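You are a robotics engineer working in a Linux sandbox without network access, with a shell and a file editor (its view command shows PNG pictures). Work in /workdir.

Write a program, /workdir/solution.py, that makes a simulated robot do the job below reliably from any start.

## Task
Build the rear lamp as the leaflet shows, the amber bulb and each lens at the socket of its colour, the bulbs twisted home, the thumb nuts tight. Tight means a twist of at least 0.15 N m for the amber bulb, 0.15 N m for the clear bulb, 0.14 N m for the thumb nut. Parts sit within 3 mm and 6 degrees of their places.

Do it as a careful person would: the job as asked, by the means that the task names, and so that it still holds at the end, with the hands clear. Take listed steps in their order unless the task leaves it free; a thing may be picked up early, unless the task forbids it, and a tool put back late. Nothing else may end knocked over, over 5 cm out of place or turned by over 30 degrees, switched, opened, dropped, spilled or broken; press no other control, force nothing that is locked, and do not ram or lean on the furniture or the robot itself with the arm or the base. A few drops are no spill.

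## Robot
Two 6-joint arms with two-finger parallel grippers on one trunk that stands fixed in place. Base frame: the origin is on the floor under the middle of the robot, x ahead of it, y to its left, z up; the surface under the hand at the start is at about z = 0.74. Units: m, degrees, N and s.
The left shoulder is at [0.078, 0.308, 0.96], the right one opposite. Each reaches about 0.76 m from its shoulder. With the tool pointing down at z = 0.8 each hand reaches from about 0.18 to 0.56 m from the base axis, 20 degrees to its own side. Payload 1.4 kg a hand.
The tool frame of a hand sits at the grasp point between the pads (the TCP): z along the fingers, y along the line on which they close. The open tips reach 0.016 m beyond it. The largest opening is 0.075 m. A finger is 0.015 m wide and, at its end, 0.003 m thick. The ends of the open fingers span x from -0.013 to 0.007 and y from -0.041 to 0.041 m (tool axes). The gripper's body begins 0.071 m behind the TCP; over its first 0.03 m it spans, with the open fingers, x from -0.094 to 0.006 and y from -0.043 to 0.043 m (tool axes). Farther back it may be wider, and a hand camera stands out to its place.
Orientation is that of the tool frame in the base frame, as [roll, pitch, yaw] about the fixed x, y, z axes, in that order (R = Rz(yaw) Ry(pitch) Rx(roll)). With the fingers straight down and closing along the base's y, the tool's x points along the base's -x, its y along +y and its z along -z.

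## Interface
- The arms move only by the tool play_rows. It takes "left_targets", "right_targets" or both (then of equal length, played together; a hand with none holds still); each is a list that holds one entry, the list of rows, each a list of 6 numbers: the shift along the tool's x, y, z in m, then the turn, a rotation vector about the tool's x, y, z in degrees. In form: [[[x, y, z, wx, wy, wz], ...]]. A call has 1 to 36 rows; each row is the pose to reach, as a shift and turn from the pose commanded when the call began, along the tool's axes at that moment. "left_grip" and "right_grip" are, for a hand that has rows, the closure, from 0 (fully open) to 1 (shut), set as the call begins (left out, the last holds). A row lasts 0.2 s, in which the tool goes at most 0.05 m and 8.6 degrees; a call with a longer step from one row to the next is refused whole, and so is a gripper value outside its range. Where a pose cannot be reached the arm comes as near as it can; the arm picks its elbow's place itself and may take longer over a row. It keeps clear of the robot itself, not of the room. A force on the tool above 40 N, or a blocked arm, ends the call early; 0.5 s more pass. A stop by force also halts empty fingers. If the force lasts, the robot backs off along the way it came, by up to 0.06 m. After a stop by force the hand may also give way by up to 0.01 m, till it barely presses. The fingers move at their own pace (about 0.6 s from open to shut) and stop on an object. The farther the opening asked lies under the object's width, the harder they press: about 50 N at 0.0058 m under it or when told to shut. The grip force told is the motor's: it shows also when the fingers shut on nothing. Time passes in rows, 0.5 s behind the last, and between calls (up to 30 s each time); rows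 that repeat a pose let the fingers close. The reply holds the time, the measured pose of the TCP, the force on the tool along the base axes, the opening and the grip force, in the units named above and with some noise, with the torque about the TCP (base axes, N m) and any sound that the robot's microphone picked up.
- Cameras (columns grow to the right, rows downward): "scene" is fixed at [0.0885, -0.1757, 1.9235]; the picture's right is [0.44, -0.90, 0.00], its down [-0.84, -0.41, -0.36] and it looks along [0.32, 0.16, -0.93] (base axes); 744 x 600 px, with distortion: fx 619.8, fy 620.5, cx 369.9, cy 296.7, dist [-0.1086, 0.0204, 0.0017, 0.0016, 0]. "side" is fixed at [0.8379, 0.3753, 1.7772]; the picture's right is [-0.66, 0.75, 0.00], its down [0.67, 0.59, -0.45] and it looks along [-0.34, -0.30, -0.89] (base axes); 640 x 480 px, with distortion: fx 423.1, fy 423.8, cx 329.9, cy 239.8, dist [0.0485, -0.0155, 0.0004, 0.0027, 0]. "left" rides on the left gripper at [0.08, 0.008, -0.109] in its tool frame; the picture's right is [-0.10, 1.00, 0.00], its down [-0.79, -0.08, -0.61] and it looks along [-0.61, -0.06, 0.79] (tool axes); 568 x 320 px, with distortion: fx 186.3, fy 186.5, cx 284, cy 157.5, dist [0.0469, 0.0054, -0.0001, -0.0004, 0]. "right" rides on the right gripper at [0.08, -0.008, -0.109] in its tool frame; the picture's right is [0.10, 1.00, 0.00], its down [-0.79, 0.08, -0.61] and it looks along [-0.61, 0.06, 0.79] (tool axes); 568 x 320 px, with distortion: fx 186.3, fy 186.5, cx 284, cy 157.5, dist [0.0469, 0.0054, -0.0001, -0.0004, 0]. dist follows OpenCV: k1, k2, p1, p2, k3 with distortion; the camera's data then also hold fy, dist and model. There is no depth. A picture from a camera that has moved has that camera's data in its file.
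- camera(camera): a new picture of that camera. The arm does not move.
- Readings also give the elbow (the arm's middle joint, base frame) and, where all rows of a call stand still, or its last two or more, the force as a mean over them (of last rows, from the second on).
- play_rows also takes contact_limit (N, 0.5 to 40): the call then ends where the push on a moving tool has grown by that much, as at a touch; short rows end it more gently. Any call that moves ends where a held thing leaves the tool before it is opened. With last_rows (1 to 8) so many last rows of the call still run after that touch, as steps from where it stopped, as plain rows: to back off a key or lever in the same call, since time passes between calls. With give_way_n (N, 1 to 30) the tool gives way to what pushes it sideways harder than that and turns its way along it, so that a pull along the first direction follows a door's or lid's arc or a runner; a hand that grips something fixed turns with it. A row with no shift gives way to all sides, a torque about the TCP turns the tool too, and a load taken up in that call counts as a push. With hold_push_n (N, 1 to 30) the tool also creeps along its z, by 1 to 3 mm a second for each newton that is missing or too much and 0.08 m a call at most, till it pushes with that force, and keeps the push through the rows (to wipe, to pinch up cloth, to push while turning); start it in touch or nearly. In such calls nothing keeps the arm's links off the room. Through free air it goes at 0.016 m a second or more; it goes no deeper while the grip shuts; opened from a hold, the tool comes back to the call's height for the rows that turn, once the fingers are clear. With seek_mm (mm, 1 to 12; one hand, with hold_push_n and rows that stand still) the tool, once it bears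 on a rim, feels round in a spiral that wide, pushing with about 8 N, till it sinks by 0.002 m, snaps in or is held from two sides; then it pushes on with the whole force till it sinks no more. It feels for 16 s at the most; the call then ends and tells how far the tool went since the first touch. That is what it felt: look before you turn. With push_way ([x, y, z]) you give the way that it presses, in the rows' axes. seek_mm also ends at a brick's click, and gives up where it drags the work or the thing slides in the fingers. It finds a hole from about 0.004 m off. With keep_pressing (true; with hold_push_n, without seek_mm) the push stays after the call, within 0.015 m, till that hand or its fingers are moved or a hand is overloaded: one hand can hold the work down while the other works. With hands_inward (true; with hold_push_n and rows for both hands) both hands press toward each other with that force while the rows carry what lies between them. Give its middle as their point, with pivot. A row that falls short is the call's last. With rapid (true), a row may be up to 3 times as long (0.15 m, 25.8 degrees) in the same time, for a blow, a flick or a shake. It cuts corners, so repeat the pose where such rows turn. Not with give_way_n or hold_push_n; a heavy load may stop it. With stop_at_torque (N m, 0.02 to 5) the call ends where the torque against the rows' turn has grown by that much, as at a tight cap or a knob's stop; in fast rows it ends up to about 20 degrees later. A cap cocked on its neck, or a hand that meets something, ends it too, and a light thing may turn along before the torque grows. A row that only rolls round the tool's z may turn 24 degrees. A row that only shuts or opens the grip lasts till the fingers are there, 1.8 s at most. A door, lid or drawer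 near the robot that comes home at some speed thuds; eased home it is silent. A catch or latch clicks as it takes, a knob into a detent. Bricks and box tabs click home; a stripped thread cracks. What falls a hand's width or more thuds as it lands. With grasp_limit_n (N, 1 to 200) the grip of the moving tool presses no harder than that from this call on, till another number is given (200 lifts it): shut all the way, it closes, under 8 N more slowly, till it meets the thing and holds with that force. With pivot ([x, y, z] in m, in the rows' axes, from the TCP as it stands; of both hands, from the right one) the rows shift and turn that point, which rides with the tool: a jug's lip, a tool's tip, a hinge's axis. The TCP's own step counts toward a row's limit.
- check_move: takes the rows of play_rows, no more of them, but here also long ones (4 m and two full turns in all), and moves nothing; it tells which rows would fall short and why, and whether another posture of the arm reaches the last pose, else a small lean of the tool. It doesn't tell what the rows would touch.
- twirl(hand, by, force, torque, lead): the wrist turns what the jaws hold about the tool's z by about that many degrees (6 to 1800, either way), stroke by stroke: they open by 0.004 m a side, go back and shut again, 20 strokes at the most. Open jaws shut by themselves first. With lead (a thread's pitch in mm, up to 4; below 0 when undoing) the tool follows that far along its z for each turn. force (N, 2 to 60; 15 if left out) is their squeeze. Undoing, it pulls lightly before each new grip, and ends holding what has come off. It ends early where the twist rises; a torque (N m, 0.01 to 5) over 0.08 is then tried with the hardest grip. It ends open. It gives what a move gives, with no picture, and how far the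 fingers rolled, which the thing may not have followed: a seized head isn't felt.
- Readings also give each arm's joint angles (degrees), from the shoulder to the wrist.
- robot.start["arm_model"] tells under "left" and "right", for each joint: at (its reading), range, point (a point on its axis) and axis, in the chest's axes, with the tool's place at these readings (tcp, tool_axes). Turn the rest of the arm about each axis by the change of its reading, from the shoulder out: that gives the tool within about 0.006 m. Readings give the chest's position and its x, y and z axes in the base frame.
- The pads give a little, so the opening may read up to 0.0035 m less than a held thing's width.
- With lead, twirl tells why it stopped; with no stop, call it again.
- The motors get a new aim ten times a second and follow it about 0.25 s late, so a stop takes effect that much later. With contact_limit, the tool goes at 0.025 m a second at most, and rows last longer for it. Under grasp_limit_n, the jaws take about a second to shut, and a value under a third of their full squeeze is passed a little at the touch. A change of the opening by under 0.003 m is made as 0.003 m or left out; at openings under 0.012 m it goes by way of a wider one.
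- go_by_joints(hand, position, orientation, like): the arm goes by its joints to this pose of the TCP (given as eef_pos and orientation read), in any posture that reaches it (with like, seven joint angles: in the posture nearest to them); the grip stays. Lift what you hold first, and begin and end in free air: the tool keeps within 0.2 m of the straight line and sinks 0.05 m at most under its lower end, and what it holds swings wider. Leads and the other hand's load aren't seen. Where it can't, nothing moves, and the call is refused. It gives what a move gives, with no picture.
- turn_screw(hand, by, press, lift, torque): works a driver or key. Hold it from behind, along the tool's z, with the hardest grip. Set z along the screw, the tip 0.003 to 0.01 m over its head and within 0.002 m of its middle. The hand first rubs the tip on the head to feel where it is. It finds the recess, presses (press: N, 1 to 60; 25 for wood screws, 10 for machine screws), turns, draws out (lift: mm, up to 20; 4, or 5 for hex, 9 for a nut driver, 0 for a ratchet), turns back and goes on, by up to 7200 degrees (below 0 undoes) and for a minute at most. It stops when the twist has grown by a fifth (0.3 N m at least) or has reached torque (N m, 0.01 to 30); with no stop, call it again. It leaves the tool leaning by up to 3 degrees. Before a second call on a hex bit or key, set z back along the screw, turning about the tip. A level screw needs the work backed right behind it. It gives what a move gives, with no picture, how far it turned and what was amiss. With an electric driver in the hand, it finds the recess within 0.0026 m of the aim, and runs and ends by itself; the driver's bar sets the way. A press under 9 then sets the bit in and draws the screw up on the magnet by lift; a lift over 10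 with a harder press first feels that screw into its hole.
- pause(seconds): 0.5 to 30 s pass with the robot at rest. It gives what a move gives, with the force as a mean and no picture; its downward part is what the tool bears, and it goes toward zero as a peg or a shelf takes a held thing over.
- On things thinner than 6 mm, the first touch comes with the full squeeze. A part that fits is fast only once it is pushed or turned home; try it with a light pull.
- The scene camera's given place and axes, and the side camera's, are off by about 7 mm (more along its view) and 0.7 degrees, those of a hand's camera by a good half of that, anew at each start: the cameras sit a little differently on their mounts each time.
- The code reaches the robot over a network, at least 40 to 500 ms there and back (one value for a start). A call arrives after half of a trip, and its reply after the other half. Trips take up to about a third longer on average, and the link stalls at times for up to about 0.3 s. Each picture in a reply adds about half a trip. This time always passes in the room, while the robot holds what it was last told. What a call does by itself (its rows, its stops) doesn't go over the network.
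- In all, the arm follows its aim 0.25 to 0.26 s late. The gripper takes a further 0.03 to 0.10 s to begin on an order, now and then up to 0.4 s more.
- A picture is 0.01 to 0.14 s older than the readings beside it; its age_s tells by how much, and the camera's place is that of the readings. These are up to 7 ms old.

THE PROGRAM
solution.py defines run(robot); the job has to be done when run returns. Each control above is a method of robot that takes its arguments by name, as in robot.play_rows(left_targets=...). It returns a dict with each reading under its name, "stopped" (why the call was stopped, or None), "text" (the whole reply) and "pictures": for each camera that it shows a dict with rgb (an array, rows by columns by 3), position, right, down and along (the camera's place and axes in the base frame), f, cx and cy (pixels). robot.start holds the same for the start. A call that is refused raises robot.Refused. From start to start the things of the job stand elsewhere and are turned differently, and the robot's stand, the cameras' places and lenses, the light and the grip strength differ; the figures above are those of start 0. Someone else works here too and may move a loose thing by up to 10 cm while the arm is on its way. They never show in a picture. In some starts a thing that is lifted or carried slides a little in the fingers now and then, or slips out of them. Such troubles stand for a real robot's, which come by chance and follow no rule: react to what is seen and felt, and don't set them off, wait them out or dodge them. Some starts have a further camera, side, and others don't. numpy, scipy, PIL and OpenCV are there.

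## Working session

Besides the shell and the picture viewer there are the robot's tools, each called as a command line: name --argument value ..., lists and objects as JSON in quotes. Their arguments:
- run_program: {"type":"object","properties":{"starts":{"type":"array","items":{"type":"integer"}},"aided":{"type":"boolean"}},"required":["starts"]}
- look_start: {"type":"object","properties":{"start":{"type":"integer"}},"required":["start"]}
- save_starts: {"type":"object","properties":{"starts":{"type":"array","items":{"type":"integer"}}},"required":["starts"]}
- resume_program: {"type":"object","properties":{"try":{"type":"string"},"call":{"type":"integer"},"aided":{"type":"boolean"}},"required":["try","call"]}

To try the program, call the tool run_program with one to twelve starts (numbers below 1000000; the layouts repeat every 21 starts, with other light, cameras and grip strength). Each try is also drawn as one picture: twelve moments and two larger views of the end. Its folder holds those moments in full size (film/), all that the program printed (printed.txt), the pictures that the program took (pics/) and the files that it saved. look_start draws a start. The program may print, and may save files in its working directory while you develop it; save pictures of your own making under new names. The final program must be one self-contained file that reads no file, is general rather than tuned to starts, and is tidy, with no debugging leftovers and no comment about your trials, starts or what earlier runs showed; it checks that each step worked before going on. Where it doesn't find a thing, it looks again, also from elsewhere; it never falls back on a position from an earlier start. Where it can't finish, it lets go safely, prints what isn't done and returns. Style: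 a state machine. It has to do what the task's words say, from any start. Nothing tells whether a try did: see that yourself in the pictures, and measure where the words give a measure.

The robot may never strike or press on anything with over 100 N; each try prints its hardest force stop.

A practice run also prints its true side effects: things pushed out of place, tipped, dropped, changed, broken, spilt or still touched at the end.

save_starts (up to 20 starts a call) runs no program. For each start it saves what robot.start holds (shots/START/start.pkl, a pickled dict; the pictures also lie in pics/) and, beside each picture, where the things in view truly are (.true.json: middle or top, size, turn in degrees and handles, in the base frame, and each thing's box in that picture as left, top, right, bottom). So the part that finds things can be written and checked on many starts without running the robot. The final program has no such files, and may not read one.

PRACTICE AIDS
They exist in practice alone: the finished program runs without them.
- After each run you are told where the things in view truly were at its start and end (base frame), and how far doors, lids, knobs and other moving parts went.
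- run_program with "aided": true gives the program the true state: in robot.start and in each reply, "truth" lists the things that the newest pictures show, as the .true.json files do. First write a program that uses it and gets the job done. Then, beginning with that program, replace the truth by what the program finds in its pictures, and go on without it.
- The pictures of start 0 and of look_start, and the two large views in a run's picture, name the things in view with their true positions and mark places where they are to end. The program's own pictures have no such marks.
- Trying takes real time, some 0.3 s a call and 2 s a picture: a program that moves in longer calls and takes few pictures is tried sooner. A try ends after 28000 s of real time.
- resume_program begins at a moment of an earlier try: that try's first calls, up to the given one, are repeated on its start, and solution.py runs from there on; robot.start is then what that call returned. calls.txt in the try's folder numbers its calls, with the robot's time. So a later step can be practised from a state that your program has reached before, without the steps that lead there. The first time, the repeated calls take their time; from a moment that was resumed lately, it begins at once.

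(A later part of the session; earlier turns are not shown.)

```bash
cd /workdir && cat src/p7_hands.py
```

```text
# ---------------------------------------------------------------- what the hands do

PARKED_SWING = rad(90)
SLIDE = np.diag(np.r_[np.array([3, 0.3, 3]) * MM, rad([2, 8, 2])] ** 2)
PADS = np.array([0, 0, 10 * MM])
SWING = np.sin(np.arange(1, 16) * np.pi / 5)
CROSS = np.vstack([np.outer(SWING, axis) for axis in np.eye(3)[:2]])
TIGHT, SNUG, RUBBING = 0.27, 0.19, 0.08


class Hands:
    """The skills. One arm at a time is out over the bench; the other waits at the side."""

    def __init__(self, world):
        self.world, self.arm = world, None

    def park(self, arm=None):
        arm, self.arm = arm or self.arm, None
        if arm:
            way = Planner(self.world, arm.held).route(arm, np.r_[arm.q[0], FOLDED[1:]])
            arm.travel(way + [np.r_[SIDE[arm.hand] * PARKED_SWING, FOLDED[1:]]], 0.22)

    def go(self, arm, T, opening=None):
        goal = arm.reading_for(T)
        if np.isnan(goal).any():
            raise Trouble(f"the {arm.hand} arm cannot reach that far")
        if arm is not self.arm:
            self.park()
            self.arm = arm
            arm.travel([np.r_[np.clip(goal[0], -rad(45), rad(45)), FOLDED[1:]]], 0.22)
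        if opening is not None and abs(arm.width - opening) > 2 * MM:
            arm.open(opening)
        arm.travel(Planner(self.world, arm.held).route(arm, goal), 0.12 if arm.held else 0.2)

    def rise(self, height=0.05):
        arm = self.arm
        if np.isnan(arm.reading_for(shift(z=height) @ arm.T)).any():
            arm.travel([arm.q + RAISE * height / 0.08], 0.06)
        else:
            arm.glide(shift(z=height) @ arm.T, free=False)

    def view(self, point, distance, turn=0.0, arms=None):
        """Brings a camera, with open fingers, to where it sees a point well."""
        self.go(*Planner(self.world).viewpoint(point, distance, turn, arms), OPENING)

    def expect(self, item):
        """Looks at a thing that has to be in view, and gives the picture."""
        item.loosen(spread(0.4, 0.02, 0.02, 0.15))
        view = self.world.look(self.arm, item)
        if not self.world.identify(self.arm, view, item):
            item.status = Status.SPOTTED
            raise Trouble(f"the {item.name} is not where it was")
        return view

    def see_held(self, view):
        """Fits the held part to a picture, where it was gripped or, if it has slid in the fingers, near there."""
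        arm, part = self.arm, self.arm.held
        carry = lever(part.T[:3, 3] - apply(arm.T, PADS)) @ part.axes()
        part.loosen(carry @ SLIDE @ carry.T / 40)
        self.world.observe(arm, view, part, [Stance(part.T, carry @ SLIDE @ carry.T, 0.15)], sure=0.6)

    def still_holds(self):
        """Squeezes again; a part that is gone is taken to lie below."""
        arm = self.arm
        part, arm.held = arm.held, None
        arm.shut(part.force)
        if arm.width > arm.held_width / 2:
            arm.held = part
        else:
            part.put(part.resting(part.T[:3, :3], *part.middle()[:2]), spread(8, 1, 1, 3))
            part.status = Status.SPOTTED
        return arm.held is not None

    # Carrying

    def pick_up(self, part, way):
        """Tells whether the part is held; it is left alone if it turns out to lie otherwise than planned for."""
        arm = way.arm

        def tool(height=0.0):
            return shift(z=height) @ part.T @ way.spin @ way.grip.tool

        planned = tool()
        self.go(arm, tool(0.05), way.opening)
        for height in (0.022, 0.0):
            self.expect(part)
            change = gap(planned, tool())
            if norm(change[:3]) > 8 * MM or norm(change[3:]) > rad(10):
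                self.rise(0.03)
                return False
            arm.glide(tool(height), 0.04, free=height > 0)
        part.status = Status.SPOTTED
        arm.settle(tool(), 2 * MM, 2.5 * MM)
        if gap(tool(), arm.T)[2] > 6 * MM:
            raise Trouble(f"the fingers did not get down to the {part.name}")
        arm.shut(part.force)
        if not part.widths[0] < arm.width < part.widths[1]:
            raise Trouble(f"the grip on the {part.name} is {arm.width / MM:.0f} mm wide")
        local = inv(arm.T) @ part.T @ way.spin
        local[1, 3] -= apply(local, way.grip.tool[:3, 3])[1]
        carry = lever(arm.T[:3, :3] @ (local[:3, 3] - PADS))
        part.put(arm.T @ local, carry @ part.in_hand @ carry.T, arm)
        part.status, part.nudges, part.pressed = Status.KNOWN, 0, False
        arm.held, arm.held_width = part, arm.width
        self.rise()
        self.see_held(self.world.picture(arm))
        return True

    def end_spin(self, goal, lenient=True):
        """The spin in which the held part can best be brought to a pose; unless lenient, only with ease."""
        arm, part = self.arm, self.arm.held
        planner = Planner(self.world, part, lenient=lenient)
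        cost, i = planner.cheapest(arm, goal @ part.spins @ inv(part.local), part.release)
        return part.spins[i] if cost < (np.inf if lenient else 4) else None

    def let_go(self, T, cov, parent=None):
        part = self.arm.held
        part.put(T, cov, parent)
        self.arm.open(part.release)
        self.rise()

    def set_down(self, goal):
        arm, part, spin = self.arm, self.arm.held, self.end_spin(goal)
        if spin is None:
            raise Trouble(f"there is no way to put the {part.name} down")
        self.go(arm, shift(z=0.04) @ goal @ spin @ inv(part.local))
        self.see_held(self.world.look(arm))
        arm.glide(shift(z=-2 * MM) @ goal @ spin @ inv(part.local), 0.04, free=False)
        part.status = Status.SPOTTED
        self.let_go(shift(*gap(goal @ spin, part.T)[:2]) @ goal, spread(2.5, 0.3, 0.3, 3))
        self.world.identify(arm, self.world.look(arm, part), part)

    def put_aside(self):
        """Puts the held part down: a plate on its rest, any other at a free spot clear of the housing."""
        part, housing = self.arm.held, self.world.housing
        if isinstance(part, Plate):
            goals = [self.world.rests[part].T @ shift(z=part.raised)]
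        else:
            around = apply(housing.T, box((-200, 200), (-90, 90), (0, 0)))
            spots = Planner(self.world, part).free_spots(part, [around])
            spots.sort(key=lambda spot: spot[0] + 5 * norm(spot[1] - part.middle()[:2]))
            goals = [T for _, (x, y) in spots for T in part.set_downs(x, y)]
        options = (T for lenient in (False, True) for T in goals if self.end_spin(T, lenient) is not None)
        self.set_down(next(options, goals[0]))

    def slide(self, T, offsets):
        """Slides the tool through those offsets from a pose that it can reach."""
        path = self.arm.reading_for(np.array([shift(*offset) for offset in offsets]) @ T)
        self.arm.follow([self.arm.q] + [q for q in path if not np.isnan(q).any()], free=False)

    def stir(self, T, radius):
        """Slides the tool from a pose out to a circle, round it, and back."""
        a = np.linspace(0, 3 * np.pi, 16)[1:]
        r = radius * np.minimum(np.minimum(a, 3 * np.pi - a) / (np.pi / 2), 1)
        self.slide(T, zip(r * np.cos(a), r * np.sin(a)))

    def fit(self, offsets):
        """Lowers the held part into its seat, and lets go."""
        arm, part, housing = self.arm, self.arm.held, self.world.housing
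        spin = self.end_spin(part.at_release(housing))
        if spin is None:
            raise Trouble(f"there is no way to bring the {part.name} to its seat")

        def tool(height):
            return shift(*beyond) @ part.over_seat(housing, height) @ spin @ inv(part.local)

        beyond = np.zeros(3)
        self.go(arm, tool(part.hover + 0.035))
        self.see_held(self.expect(housing))
        enter = self.hook_in if isinstance(part, Reflector) else self.feel_in
        # Distances are seen least well, so further tries go along the line of sight.
        for step in offsets:
            arm.glide(tool(part.hover), 0.04)
            view = self.world.look(arm, housing)
            self.world.observe(arm, view, housing)
            self.see_held(view)
            housing.loosen(spread(0.7, 0.02, 0.02, 0.3))
            sight = unit(part.over_seat(housing, part.mouth)[:3, 3] - view.T[:3, 3])
            beyond = sight * (1, 1, 0) * step * (2.5 + 2 * ramp(sight[2], -0.6, -0.3)) * MM
            if enter(part, tool):
                if part.aim < part.mouth - 10 * MM:
                    arm.glide(shift(z=tool(part.aim)[2, 3] - arm.T[2, 3]) @ arm.T, 0.03, free=False)
                part.status, part.turned = Status.SEATED, 0.0
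                return self.let_go(part.over_seat(housing, part.seat), part.in_seat, housing)
            self.rise(part.hover - part.mouth)
        raise Trouble(f"the {part.name} does not go in")

    def feel_in(self, part, tool):
        """Sinks the hovering part a little past the mouth of its seat, and stirs it there while it is caught.
        A nut sinks too little on its stud to feel that, so it is always stirred, and then looked at."""
        arm, is_nut = self.arm, isinstance(part, Nut)
        probe = tool(max(part.mouth - 7 * MM, part.aim))
        arm.settle(tool(part.hover), 0.9 * MM)
        arm.sink(probe[2, 3])
        # An arm that bears on something creeps outward.
        centre = shift(*outward(arm, probe) * -1.5 * MM + UP * MM) @ probe
        for radius in (3 * MM, 5 * MM):
            if is_nut or gap(probe, arm.T)[2] > 3.5 * MM:
                self.stir(centre, radius)
        miss = gap(probe, arm.T)
        if is_nut:
            self.see_held(self.world.look(arm))
            miss = gap(part.over_seat(self.world.housing, part.aim), part.T)
            return norm(miss[:2]) < 2.2 * MM and 0 < miss[2] < 8 * MM
        return miss[2] < 4 * MM

    def hook_in(self, part, tool):
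        """A reflector fits its socket closely: it is set down tilted and a little short, slid outward until
        the low edge of its hole meets the socket, and then set straight."""
        arm, mouth = self.arm, (tool(part.mouth) @ part.local)[:3, 3]
        out = outward(arm, tool(part.mouth))

        def tilted(tilt, beyond, over):
            turn = pose(rot(np.cross(out, UP) * rad(tilt)), mouth + (out * beyond + UP * over) * MM)
            return turn @ pose(p=-mouth) @ tool(part.mouth)

        tilt = next((t for t in (9, 6, 3) if posture_cost(arm, tilted(t, 0, 0), 0) < np.inf), 0)
        arm.glide(tilted(tilt, -3, 7), 0.03)
        arm.settle(tilted(tilt, -3, 7), 1.2 * MM)
        path = [(-3, over) for over in (5, 2, -1, -3)] + [(-3 + 8 * t, -4 - 2 * t) for t in np.linspace(0, 1, 7)]
        arm.follow([arm.reading_for(tilted(tilt, *point)) for point in path], free=False)
        if part.T[2, 3] > mouth[2] - 1.5 * MM:
            return False
        arm.glide(tilted(0, 0, -10), 0.025, free=False)
        return part.T[2, 3] < mouth[2] - 4 * MM

    def rub_in(self, part, hanging):
        """Presses a part that may hang as given into its seat. Tells whether it was down at all its points."""
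        points = sorted(part.presses, key=lambda point: -apply(hanging, point)[2])
        return all([self.press(part, point, apply(hanging, point) - apply(part.T, point)) for point in points[:1]]
                   + [self.press(part, point, np.zeros(3)) for point in points[1:]])

    def press(self, part, point, off):
        """Sets the shut fingertips on a point that is off as given, and rubs it to and fro across its place,
        where it can drop in. Tells whether it is down."""
        poses = np.array([pinch_above(apply(part.T, point), pitch, yaw)
                          for pitch in (0, 15, 30) for yaw in rad(np.arange(0, 360, 15))])
        planner = Planner(self.world, part, lenient=True)
        ways = [(*planner.cheapest(arm, shift(z=2 * MM) @ poses, 0), arm) for arm in self.world.arms]
        cost, i, arm = min(ways, key=lambda way: way[0] + (way[2] is not self.arm))
        if cost == np.inf:
            return True
        self.go(arm, shift(*off + UP * 0.035) @ poses[i], 0)
        self.world.look(arm)
        arm.glide(shift(*off[:2], -2 * MM) @ poses[i], 0.03, free=False)
        way = heading(-off if norm(off[:2]) > 3 * MM else self.world.housing.T[:3, 1])
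        centre = shift(*outward(arm, poses[i]) * -3 * MM) @ poses[i]
        height = gap(poses[i], arm.T)[2]
        for turn in rad([0, 45, 90]):
            if height > 2 * MM or turn == 0 and isinstance(part, Plate):
                self.slide(centre, part.rub * CROSS @ rot_z(way + turn).T + UP * (height - 5.5 * MM))
                arm.glide(shift(z=-2 * MM) @ centre, 0.03, free=False)
                height = gap(poses[i], arm.T)[2]
        self.rise()
        return height < 3.5 * MM

    # Turning

    def turn_home(self, part, arm, pitch, first, last):
        """Turns a bulb or a nut clockwise, stroke by stroke, until it is tight."""
        housing = self.world.housing

        def tool(yaw):
            return pose(p=part.over_seat(housing, 0)[:3, 3]) @ part.turn_grip(pitch, yaw)

        def swing(start, end, free):
            count = int(np.ceil(abs(end - start) / rad(7.5)))
            arm.follow([arm.reading_for(tool(yaw)) for yaw in np.linspace(start, end, count + 1)[1:]], free)

        first = min(first, (first + last) / 2 + rad(part.most_turn) / 4)
        self.go(arm, shift(z=0.05) @ tool(first), part.turn_opening)
        self.expect(housing)
        arm.glide(tool(first), 0.04)
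        for stroke in itertools.takewhile(lambda _: part.turned <= part.most_turn, itertools.count()):
            if stroke % 3 == 0:
                self.expect(housing)
            yaw, torque, snug = first - rad(7), 0.0, 0
            swing(first, yaw, True)
            idle = arm.moment[2]
            arm.shut(50)
            if not part.widths[0] < arm.width < part.widths[1]:
                self.world.doubt(part, arm.width < part.widths[0])
                raise Trouble(f"the grip on the seated {part.name} is {arm.width / MM:.0f} mm wide")
            while yaw > last and torque < TIGHT and snug < 4:
                step = 4 if torque > RUBBING else np.clip(part.easy_turn - part.turned, 14, 75)
                step = min(rad(step), yaw - last + 1e-6)
                swing(yaw, yaw - step, False)
                yaw, part.turned, torque = yaw - step, part.turned + deg(step), arm.moment[2] - idle
                snug = snug + 1 if torque > SNUG else 0
            arm.open(part.turn_opening)
            housing.loosen(spread(1, 0.02, 0.02, 0.4 if torque < RUBBING else 3))
            if torque >= TIGHT or snug >= 4:
                self.world.tick_off(part)
                return self.rise()
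            swing(yaw, first, True)
        self.world.doubt(part, True)
        raise Trouble(f"the {part.name} does not get tight")

    # Hauling the housing

    def pull(self, stud, pull):
        """Pinches a stud and draws the housing along the bench by it."""
        world, housing = self.world, self.world.housing
        planner = Planner(world, housing)
        height = 44 * MM if world.bezel.parent is housing else 36 * MM
        steps = [shift(*pull * t) for t in np.linspace(0, 1, 5)]

        def tool(pitch, yaw):
            return pinch_above(apply(housing.T, (stud, 0, height)), pitch, yaw)

        options = []
        for arm, pitch, turn in itertools.product(world.arms, range(0, 56, 5), rad([0, -30, 30])):
            yaw = heading(apply(housing.T, (stud, 0, 0)) + np.r_[pull / 2, 0] - ARM_BASE[arm.hand]) + turn
            poses = np.array(steps) @ tool(pitch, yaw)
            cost = planner.strain(arm, poses).max() + (pitch / 35) ** 2 + abs(turn)
            options.append((cost + max(planner.crowding(T, 0.02) for T in poses) if cost < 9 else np.inf, arm, pitch, yaw))
        cost, arm, pitch, yaw = min(options, key=lambda option: option[0])
        if cost == np.inf:
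            raise Trouble("no hand can pull the housing")
        before = housing.T
        self.go(arm, shift(z=0.05) @ tool(pitch, yaw), 36 * MM)
        self.expect(housing)
        if norm(gap(before, housing.T)[:2]) > 0.01:
            return
        arm.glide(tool(pitch, yaw), 0.04, free=False)
        arm.shut(20)
        if not 2 * MM < arm.width < 22 * MM:
            raise Trouble("the fingers missed the stud")
        start, held = tool(pitch, yaw), arm.T
        housing.status = Status.SPOTTED
        try:
            arm.glide(steps[-1] @ start, 0.05, free=False)
            short = pull - gap(held, arm.T)[:2]
            if 6 * MM < norm(short) < 0.03:
                arm.glide(shift(*short) @ steps[-1] @ start, 0.04, free=False)
        finally:
            housing.put(on_bench(*trailed(place_of(housing.T), stud, gap(held, arm.T)[:2])), spread(6, 0.3, 0.1, 4))
        arm.open(30 * MM)
        self.rise()
```

```bash
cd /workdir && cat src/p5a_parts.py src/p5b_world.py
```

```text
# ---------------------------------------------------------------- the things of the job

class Status(enum.IntEnum):
    LOST = 0        # its place is unknown
    SPOTTED = 1     # found by its colour and plan
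    KNOWN = 2       # its outline was fitted in a picture from nearby
    SEATED = 3      # in the lamp
    DONE = 4        # in the lamp, and checked or turned home


def turns(count, span=2 * np.pi):
    return [rot_z(a) for a in np.arange(count) * span / count]


ALL_ROUND = np.array([pose(R) for R in turns(36)])
END_FOR_END = np.array([pose(R) for R in turns(2)])
SEAT_TOLERANCE = 3.5 * MM

# A way to hold a part: the tool's pose in the part's frame.
Grip = collections.namedtuple("Grip", "tool cost")
# A way in which a part may lie, with its covariance; the unusual ones must fit better by their handicap.
Stance = collections.namedtuple("Stance", "T cov handicap")


def pinch(point, pitch, depth, yaw=0.0):
    """The tool, leant by pitch degrees, with a point between its pads and depth short of their tips."""
    return pose(pointing_down(yaw, rad(pitch), yaw), point) @ shift(z=depth - FINGER[0, 0])


def pinch_above(point, pitch, yaw=0.0):
    """As pinch, with the lowest corner of the tips at the height of the point."""
    G = pinch(point, pitch, 4 * MM, yaw)
    return shift(z=point[2] - apply(G, TIP)[:, 2].min()) @ G


class Item(Thing):
    """A thing that is looked for on the bench, by its stuff and by its section at a height."""
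    stuff, section, raised, least_fit = "other", 0.0, 0.0, 0.55
    headings = turns(45, np.pi)
    doubt = spread(5, 0.3, 0.1, 2)

    def __init__(self, belief, name, shape, extras=()):
        super().__init__(belief, name, shape, extras)
        self.status = Status.LOST

    def resting(self, R, x, y, floor=0.0):
        """Its pose with the axes R, its middle over x, y and its lowest point at the height floor."""
        p = (x, y, 0) - R @ self.shape.centre
        return pose(R, (p[0], p[1], BENCH + floor - (self.shape.cloud @ R[2]).min()))

    def spot(self, overview, world):
        poses = [self.resting(R, 0, 0, self.raised) for R in self.headings]
        return overview.find(self.stuff, self.shape, poses, self.raised + self.section)

    def stances(self, world):
        return [Stance(self.T, spread(30, 0.1, 0.1, 8), 0.15)]


class Leaflet(Item):
    """A sheet that leans back from its foot."""
    SLOPE = pose(rot_y(rad(-59)))

    def __init__(self, belief):
        super().__init__(belief, "leaflet", LEAFLET_FOOT, [(LEAFLET_SHEET, self.SLOPE @ shift(LEAFLET_SHEET.half[0]))])

    def spot(self, overview, world):
        across, up = np.linspace(-0.2, 0.2, 9), (0.008, 0.04, 0.1, 0.17, 0.25)
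        sheet = apply(self.SLOPE, [(s, y, 0) for s in up for y in across])
        beside = apply(self.SLOPE, [(s, y, 0) for s in up[:4] for y in (-0.225, 0.225)])
        before = np.array([(-0.01, y, 0) for y in across])
        front, right, left = world.edges
        best, reach = np.array([front + 0.45, (right + left) / 2, 0]), np.array([0.25, 0.45, rad(24)])
        for counts in ((37, 61, 13), (11, 11, 9)):
            places = best + reach * np.stack(np.meshgrid(*[np.linspace(-1, 1, n) for n in counts]), -1).reshape(-1, 3)
            inside, *outside = (overview.mean(self.stuff, P, places) for P in (sheet, beside, before))
            scores = inside - np.mean(outside, 0)
            best, reach = places[scores.argmax()], reach * 3 / counts
        return scores.max(), on_bench(*best)


class Block(Item):
    stuff, section = "wood", 6 * MM


class Rest(Item):
    """The rack that a plate lies on at the start."""

    def __init__(self, belief, plate):
        super().__init__(belief, f"rest of the {plate.name}", REST_SPINE,
                         [(REST_BAR, shift(x)) for x in (-0.115, -0.037, 0.037, 0.115)])
        self.put(shift(z=-plate.raised) @ plate.T, spread(0.1, 0.1, 0.01, 0.01))
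        self.status = Status.KNOWN


class Housing(Item):
    stuff, section = "black", 20 * MM

    def __init__(self, belief):
        glands = [(GLAND, spin @ shift(0.108, 0.047, 0.004)) for spin in END_FOR_END]
        super().__init__(belief, "housing", HOUSING,
                         glands + [(SOCKET, shift(x)) for x in SOCKETS] + [(STUD, shift(x)) for x in STUDS])
        self.sockets, self.fitted = {}, []

    @property
    def least_fit(self):
        """Plates and lenses have play in their seats, so the outline of the whole fits less well."""
        return 0.45 if any(isinstance(part, Plate) for part in self.fitted) else 0.55

    def features(self):
        plates = [part for part in self.fitted if isinstance(part, Plate)]
        fitted = [(part.shape, part.local) for part in self.fitted if part not in plates[:-1]]
        if plates:
            return [(SEALED.get(shape, shape), offset) for shape, offset in self.pieces()[:1] + fitted]
        return self.pieces() + [(FITTED.get(shape, shape), offset) for shape, offset in fitted]

    def spot(self, overview, world):
        top = next((plate for plate in (world.bezel, world.seal) if plate.parent is self), None)
        if top is None:
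            score, T = super().spot(overview, world)
        else:
            poses = [on_bench(0, 0, heading(R[:, 0]), top.seat) for R in self.headings]
            score, T = overview.find(top.stuff, top.shape, poses, top.seat + top.section)
            T = shift(z=-top.seat) @ T
        return score, T @ END_FOR_END[int(T[:3, 0] @ self.T[:3, 0] < 0)]

    def read_sockets(self, view):
        """Tells the colour of each socket, if the picture shows all three."""
        rings = [apply(self.T, circle(9.3 * MM, 26.5 * MM, 0, x)[:, :3]) for x in SOCKETS]
        if all(view.shows(ring).mean() > 0.7 for ring in rings):
            pixels = [np.round(view.project(ring[view.shows(ring)])).astype(int) for ring in rings]
            r, g, b = np.log([view.rgb[u[:, 1], u[:, 0]].mean(0) + 4 for u in pixels]).T
            clear = np.argmin(r - b)
            red, amber = sorted({0, 1, 2} - {clear}, key=lambda i: g[i] - b[i])
            self.sockets = {"amber": SOCKETS[amber], "red": SOCKETS[red], "clear": SOCKETS[clear]}


class Part(Item):
    """A loose part of the lamp. Heights are those of its foot over the bench, when it is over its seat: it hovers
    for a last look, is caught at the mouth if it is off, and is aimed down to aim. presses are points to rub it in by."""
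    headings, spins = turns(1), ALL_ROUND
    side_tilt, details = None, []
    presses, rub, most_nudges = (), 0.0, 0
    in_hand, in_seat = spread(1.2, 0.8, 1.5, 1.5), spread(0.8, 0.6, 1, 0.1)
    seat_x, most_turn, turned, nudges, moves, pressed = 0.0, 0, 0.0, 0, 0, False

    def features(self):
        return self.pieces() + [(shape, np.eye(4)) for shape in self.details]

    def may_be_rubbed(self):
        return self.nudges < self.most_nudges

    def over_seat(self, housing, height, x=None):
        return housing.T @ shift(self.seat_x if x is None else x, 0, height)

    def at_release(self, housing, x=None):
        return self.over_seat(housing, max(self.seat, self.aim) + 3 * MM, x)

    def upright(self, x, y, floor=0.0):
        return self.resting(np.eye(3), x, y, floor)

    def on_side(self, x, y, count, floor=0.0):
        return [self.resting(R @ rot_y(rad(self.side_tilt)), x, y, floor) for R in turns(count)]

    def stance(self, T, cov, handicap):
        carry = lever(T[:3, 3] - apply(T, self.shape.centre))
        return Stance(T, carry @ cov @ carry.T, handicap)

    def stances(self, world):
        x, y, _ = self.middle()
        floors = world.floors(self)
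        found = [self.stance(self.upright(x, y, floor), spread(7, 0.3, 0.2, 0.1), 0.03) for floor in floors]
        if world.may_lean(self):
            found.append(self.stance(self.upright(x, y, floors[-1]), spread(7, 5, 9, 0.1), 0.1))
        if self.side_tilt:
            found += [self.stance(T, spread(7, 1, 3, 12), 0.15) for T in self.on_side(x, y, 12)]
        return found

    def stances_at_seats(self, world):
        """In each seat nearby, and caught on its way in."""
        found = []
        for x in world.seats(self):
            seat = self.over_seat(world.housing, self.seat, x)
            if norm(seat[:2, 3] - self.middle()[:2]) < 0.04:
                lean = min(15, deg(8 * MM / self.shape.radius))
                found += [Stance(seat, self.in_seat, 0.0), self.stance(shift(z=0.01) @ seat, spread(4, 7, lean, 1), 0.1)]
        return found

    def set_downs(self, x, y):
        return [self.upright(x, y)]


class Reflector(Part):
    stuff, section, side_tilt, details, least_fit = "chrome", 26 * MM, 62.8, [REFLECTOR_WALL], 0.48
    grips = [Grip(pinch_above((0, 0, 21.5 * MM), p), (p / 30) ** 2) for p in range(-45, 66, 5)]
    widths, opening, release, force = (46 * MM, 57 * MM), 68 * MM, 63 * MM, 50
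    seat, hover, mouth, aim = 8 * MM, 40 * MM, 26.5 * MM, 7 * MM

    def __init__(self, belief):
        super().__init__(belief, "reflector", REFLECTOR)


class Bulb(Part):
    side_tilt = 82
    grips = [Grip(pinch((0, 0, GLOBE), p, 6 * MM), (p / 50) ** 2) for p in range(-130, 131, 5)]
    widths, opening, release, force = (20 * MM, 28 * MM), 40 * MM, 36 * MM, 30
    seat, hover, mouth, aim = 13 * MM, 36 * MM, 26.5 * MM, 10 * MM
    in_hand = spread(1.2, 0.8, 3, 3)
    easy_turn, most_turn, turn_opening = 40, 260, 38 * MM

    def __init__(self, belief, colour):
        super().__init__(belief, f"{colour} bulb", BULB[colour])
        self.colour, self.details = colour, BULB_CAP[colour]
        self.stuff = "amber" if colour == "amber" else "grey"

    def spot(self, overview, world):
        found = [overview.find(self.stuff, self.shape, self.on_side(0, 0, 24), 11 * MM)]
        holes = world.bulb_holes()
        if len(holes):
            found.append(overview.find(self.stuff, self.shape, [self.upright(0, 0, 4 * MM)], 4 * MM + GLOBE,
                                       lambda P: norm(P[..., None, :2] - holes, axis=-1).min(-1) < 7 * MM))
        return max(found, key=lambda option: option[0])

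    def stances(self, world):
        x, y, _ = self.middle()
        found = [self.stance(T, spread(6, 1, 3, 12), 0.03)
                 for floor in world.floors(self) for T in self.on_side(x, y, 12, floor)]
        return found + [self.stance(self.upright(*hole, 4 * MM), spread(2.5, 1, 2, 0.1), 0.0)
                        for hole in world.bulb_holes() if norm(hole - (x, y)) < 0.035]

    def set_downs(self, x, y):
        return self.on_side(x, y, 8)

    def turn_grip(self, pitch, yaw):
        return pinch((0, 0, self.seat + GLOBE), pitch, 6.5 * MM, yaw)


class Lens(Part):
    section = 18 * MM
    grips = [Grip(pinch_above((0, 0, 11 * MM), p), (p / 30) ** 2) for p in range(-20, 56, 5)]
    widths, opening, release, force = (52 * MM, 62 * MM), 73 * MM, 67 * MM, 25
    seat, hover, mouth, aim = 32 * MM, 52 * MM, 40 * MM, 30 * MM
    presses, rub, most_nudges = [(0, 0, 38 * MM)], 6 * MM, 3

    def __init__(self, belief, colour):
        super().__init__(belief, f"{colour} lens", LENS[colour])
        self.colour = self.stuff = colour


class Nut(Part):
    stuff, section = "black", 9 * MM
    grips = [Grip(pinch_above((0, 0, 4 * MM), p), (p / 18) ** 2) for p in range(-10, 51, 5)]
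    widths, opening, release, force = (15 * MM, 22 * MM), 36 * MM, 30 * MM, 30
    seat, hover, mouth, aim = 48 * MM, 56 * MM, 49 * MM, 44 * MM
    in_hand = spread(1.5, 0.4, 0.7, 0.7)
    easy_turn, most_turn, turn_opening = 1800, 3400, 32 * MM

    def __init__(self, belief):
        super().__init__(belief, "thumb nut", NUT)

    def turn_grip(self, pitch, yaw):
        return pinch_above((0, 0, self.seat - min(self.turned / 360, 6) * MM + 5 * MM), pitch, yaw)


class Plate(Part):
    """Is held by the web between two holes, and drops the last of its way, as the fingers cannot follow."""
    headings, spins, raised = Item.headings, END_FOR_END, 17 * MM
    in_hand, in_seat = spread(1.5, 1, 1.5, 1.5), spread(0.8, 0.4, 0.08, 0.3)
    rub, most_nudges = 10 * MM, 16

    @staticmethod
    def web_grips(thickness):
        """The tips reach 6 mm under the plate, and the fingers cross it midway on the web."""
        grips, depth = [], 6 * MM + thickness / 2
        edges = np.vstack([np.linspace(TIP[0], TIP[1], 40), np.linspace(TIP[0], (FINGER_FRONT, 0, -0.01), 40),
                           np.linspace(TIP[1], (FINGER[3, 1], 0, FINGER[3, 0]), 40)])
        for pitch, yaw in itertools.product(range(-30, 61, 3), (np.pi / 2, -np.pi / 2)):
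            G = pinch_above((PITCH / 2 * MM, 0, -6 * MM), pitch, yaw)
            P = apply(G, edges)
            across = P[np.abs(P[:, 2] - P[:, 2].min() - depth) < 0.5 * MM, 1]
            grips.append(Grip(shift(y=-(across.min() + across.max()) / 2) @ G, (pitch / 30) ** 2))
        return grips

    def stances(self, world):
        x, y, _ = self.middle()
        R = rot_z(heading(self.T[:3, 0]))
        return [Stance(self.resting(R, x, y, self.raised), spread(25, 0.3, 0.2, 8), 0.1),
                Stance(self.T, spread(15, 10, 5, 8), 0.15)]

    def set_downs(self, x, y):
        return []


class Seal(Plate):
    stuff, section, grips = "blue", 1 * MM, Plate.web_grips(SEAL.height)
    widths, opening, release, force = (14 * MM, 29 * MM), 36 * MM, 27 * MM, 25
    seat, hover, mouth, aim = 30 * MM, 66 * MM, 49 * MM, 47 * MM
    presses = [(x * MM, 0, SEAL.height) for x in (-PITCH / 2, PITCH / 2)]

    def __init__(self, belief):
        super().__init__(belief, "seal", SEAL)


class Bezel(Plate):
    stuff, section, grips = "grey", 4 * MM, Plate.web_grips(BEZEL.height)
    widths, opening, release, force = (10 * MM, 25 * MM), 30 * MM, 20 * MM, 40
    seat, hover, mouth, aim = 36 * MM, 80 * MM, 70 * MM, 65 * MM
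    presses = [(x * MM, 0, BEZEL.height) for x in (-118, 118)]

    def __init__(self, belief):
        super().__init__(belief, "bezel", BEZEL)


# ---------------------------------------------------------------- the world as known

class World:
    """Both arms, the cameras and all things, kept up to date by pictures."""

    def __init__(self, robot):
        self.belief = belief = Belief()
        self.arms = [Arm(robot, hand, belief) for hand in HANDS]
        self.cameras = [FixedCamera(robot, name, belief) for name in ("scene", "side") if name in robot.start["pictures"]]
        self.housing, self.seal, self.bezel = Housing(belief), Seal(belief), Bezel(belief)
        self.leaflet = Leaflet(belief)
        self.blocks = [Block(belief, "reflector block", REFLECTOR_BLOCK, [(PEG, shift(x)) for x in (-0.08, 0, 0.08)]),
                       Block(belief, "bulb block", BULB_BLOCK)]
        self.lenses = [Lens(belief, colour) for colour in ("red", "amber", "clear")]
        self.reflectors = [Reflector(belief) for _ in SOCKETS]
        self.nuts = [Nut(belief) for _ in STUDS]
        self.bulbs = [Bulb(belief, colour) for colour in ("amber", "clear", "clear")]
        self.small_parts = self.lenses + self.reflectors + self.nuts + self.bulbs
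        self.items = [self.leaflet, self.housing, self.seal, self.bezel] + self.blocks + self.small_parts
        self.rests, self.false_hits, self.mishaps, self.edges = {}, [], [], None

    def things(self, *ignore):
        """All things whose place is known, at least roughly."""
        return [t for t in self.items + list(self.rests.values()) if t.status > Status.LOST and t not in ignore]

    def seats(self, part):
        """The free places along the housing that a part may go to."""
        sockets = self.housing.sockets
        if not sockets:
            return []
        if isinstance(part, Plate):
            return [0.0]
        if isinstance(part, Lens) or isinstance(part, Bulb) and part.colour == "amber":
            return [sockets[part.colour]]
        places = STUDS if isinstance(part, Nut) else [sockets["red"], sockets["clear"]] if isinstance(part, Bulb) else SOCKETS
        taken = [t.seat_x for t in self.small_parts if type(t) is type(part) and t.status >= Status.SEATED]
        return [x for x in places if x not in taken]

    def tick_off(self, part):
        part.status = Status.DONE
        if not part.most_turn:
            self.housing.fitted.append(part)

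    @staticmethod
    def doubt(part, for_good=False):
        """A part may not be in its seat after all, and has to be looked for."""
        part.put(part.T, spread(5, 3, 3, 3))
        part.status, part.nudges = Status.SPOTTED, 4 if for_good else part.nudges + 1

    def notice_seated(self, part):
        """Takes a part that is found in a free seat, or near enough to be rubbed in, as seated, unless that was in vain."""
        near = 0.025 if part.may_be_rubbed() else SEAT_TOLERANCE
        for x in self.seats(part) if part.nudges < max(4, part.most_nudges) else ():
            seat = part.over_seat(self.housing, part.seat, x)
            d = gap(seat, part.T)
            if max(norm(d[:2]), d[2], -d[2] - 7 * MM, tilt_of(part.T) * part.shape.radius) < near:
                part.put(seat, part.in_seat, self.housing)
                part.seat_x, part.status = x, Status.SEATED

    def bulb_holes(self):
        block = self.blocks[1]
        holes = apply(block.T, [(x, 0, 0) for x, _ in block.shape.holes])[:, :2]
        return holes if block.status > Status.LOST else holes[:0]

    def floors(self, part):
        """The heights of the bench and of the broad things that a part may be lying on."""
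        below = [t for t in self.things(part, self.leaflet) if isinstance(t.shape, Slab)
                 and (np.abs(apply(inv(t.T), part.middle())[:2]) < t.shape.half + 0.015).all()]
        return [0.0] + sorted(t.T[2, 3] + t.shape.height - BENCH for t in below)[-1:]

    def may_lean(self, part):
        """Whether a broad thing is near enough for the part to lean on it."""
        foot = (part.middle() * (1, 1, 0) + UP * (BENCH + 4 * MM))[None]
        return any(shape.distance(apply(inv(A), foot))[0] < part.shape.r.max() + 3 * MM
                   for t in self.things(part) if isinstance(t.shape, Slab) for shape, A in t.placed())

    # Finding things in the whole picture

    def survey(self, eye):
        """Looks for all lost things in one picture of a fixed camera or a hand."""
        view = self.picture(eye)
        overview = Overview(view)
        if eye is self.cameras[0]:
            self.edges = overview.bench_edges()
        front, right, left = self.edges
        overview.cover([(x, y, BENCH) for x in (front + 3 * MM, Overview.FAR) for y in (right + 6 * MM, left - 6 * MM)],
                       0, inside=False)
        for P in [P for arm in self.arms if eye in self.cameras for P in arm.bulk()]:
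            overview.cover(P)
        for thing in self.things():
            self.rule_out(overview, thing)
        for least, item in itertools.product((0.48, 0.28), self.items):
            if item.status == Status.LOST:
                self.spot(eye, overview, item, least if item in self.small_parts else 0.3)

    def spot(self, eye, overview, item, least):
        free = overview.free
        for name, P in self.false_hits:
            if name == item.name:
                overview.cover(P)
        if item is self.blocks[1] and self.blocks[0].status > Status.LOST:
            overview.cover(self.blocks[0].cloud())
        score, T = item.spot(overview, self)
        overview.free = free
        if score < least:
            return
        item.put(T, item.doubt + spread(60, 0, 0, 0))
        sight = unit(T[:3, 3] - overview.view.T[:3, 3])
        information = np.zeros((6, 6))
        information[:3, :3] = (np.eye(3) - np.outer(sight, sight)) / (3 * MM) ** 2
        self.take_in(eye, overview.view, item, Sighting(T, information))
        item.status = Status.SPOTTED
        self.rule_out(overview, item)

    def rule_out(self, overview, thing):
        """Keeps the search for other things off this one. Parts may stand on the blocks, so these stay open."""
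        if not isinstance(thing, Block):
            P = thing.cloud()
            P = np.vstack([P, P * (1, 1, 0) + UP * BENCH]) if isinstance(thing.shape, Slab) else P
            overview.cover(P, 4 if isinstance(thing.shape, Slab) else 2)

    # Fitting outlines

    def picture(self, eye):
        """A picture in which the camera's own gripper is marked as blind."""
        view = eye.picture()
        if eye in self.arms:
            for sign in (1, -1):
                for near, far in itertools.pairwise(apply(eye.T, finger_corners(eye.width, sign))):
                    view.blank(np.vstack([near, far]), 3)
            view.blank(apply(eye.T, box((-94, 7), (-50, 50), (-100, -70))), 5)
        return view

    def apparent(self, eye, thing):
        carry = lever(thing.T[:3, 3] - eye.camera(eye.errors)[:3, 3])
        return thing.blocks() + [(eye, -carry @ eye.jacobian(eye.camera))]

    def sight(self, arm, view, thing, stance=None):
        """Fits a thing to the picture, where it is expected or in the given stance."""
        view.T = arm.camera(arm.errors)
        cov = self.belief.expected(self.apparent(arm, thing))
        own = self.housing.fitted if thing is self.housing else []
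        others = [piece for t in self.things(thing, *own) for piece in t.placed()]
        if stance is None:
            return locate(view, thing.features(), thing.T, cov, others)
        return locate(view, thing.features(), stance.T, cov + stance.cov, others)

    def take_in(self, eye, view, thing, sighting):
        seen = inv(view.T) @ sighting.T
        self.belief.learn(self.apparent(eye, thing), lambda: gap(thing.T, eye.camera(eye.errors) @ seen),
                          sighting.information)

    def observe(self, arm, view, thing, stances=(), sure=0.8):
        """Takes in the stance that fits best, the expected one first. Tells whether any fitted."""
        best, chosen = self.sight(arm, view, thing), None
        merit = best.evidence(thing.least_fit)
        for stance in () if best.good(sure) else stances:
            sighting = self.sight(arm, view, thing, stance)
            evidence = sighting.evidence(thing.least_fit, stance.handicap)
            if evidence > max(merit, LEAST_EVIDENCE) and self.has_room(thing, sighting.T):
                best, chosen, merit = sighting, stance, evidence
        if merit <= 0:
            return False
        if chosen is not None:
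            thing.put(chosen.T, chosen.cov + spread(3, 0, 0, 0), thing.parent)
        self.take_in(arm, view, thing, best)
        return True

    def has_room(self, thing, T):
        """Whether a small part could be at T without sticking in a thing whose place is well known."""
        P = apply(T, thing.shape.cloud)
        solids = [piece for t in self.things(thing) if t.status >= Status.KNOWN for piece in t.placed()]
        return thing not in self.small_parts or all(shape.distance(apply(inv(A), P)).min() > -4 * MM for shape, A in solids)

    def landmarks(self, view):
        """The things that help to tell where the hand is, broad ones first."""
        return [t for t in [self.housing, self.bezel, self.seal] + self.lenses + self.reflectors + self.nuts
                if t.status == Status.KNOWN and t.parent is None
                and norm(t.middle() - view.T[:3, 3]) < 0.28 + t.shape.radius and view.shows(t.cloud()).mean() > 0.35]

    def look(self, arm, *leave):
        """Takes a hand picture and learns from the landmarks in it, but for the given things."""
        view = self.picture(arm)
        for thing in self.landmarks(view):
            if thing not in leave:
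                sighting = self.sight(arm, view, thing)
                if sighting.good(thing.least_fit + 0.15, 20):
                    self.take_in(arm, view, thing, sighting)
        return view

    def identify(self, arm, view, item):
        """Finds out how a thing lies that is about where it is believed to be."""
        sure = 0.8 if item.status >= Status.KNOWN else 0.9
        stances = item.stances(self) + (item.stances_at_seats(self) if isinstance(item, Part) else [])
        if not self.observe(arm, view, item, stances, sure):
            return False
        item.status = Status.KNOWN
        if isinstance(item, Part):
            self.notice_seated(item)
        if item is self.housing and not item.sockets:
            view.T = arm.camera(arm.errors)
            item.read_sockets(view)
        return True

    def learn_mount(self, arm):
        """Tells from the outline of the open fingers how the camera sits on the hand."""
        view = arm.picture()
        fingers = Thing(self.belief, "fingers", Fingers())
        fingers.put(arm.T, spread(0.2, 0.4, 0.1, 0.1), arm)
        sighting = locate(view, fingers.pieces(), fingers.T, self.belief.expected(self.apparent(arm, fingers)))
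        if sighting.good(0.6, 60):
            self.take_in(arm, view, fingers, sighting)
        return sighting.good(0.6, 60)
```

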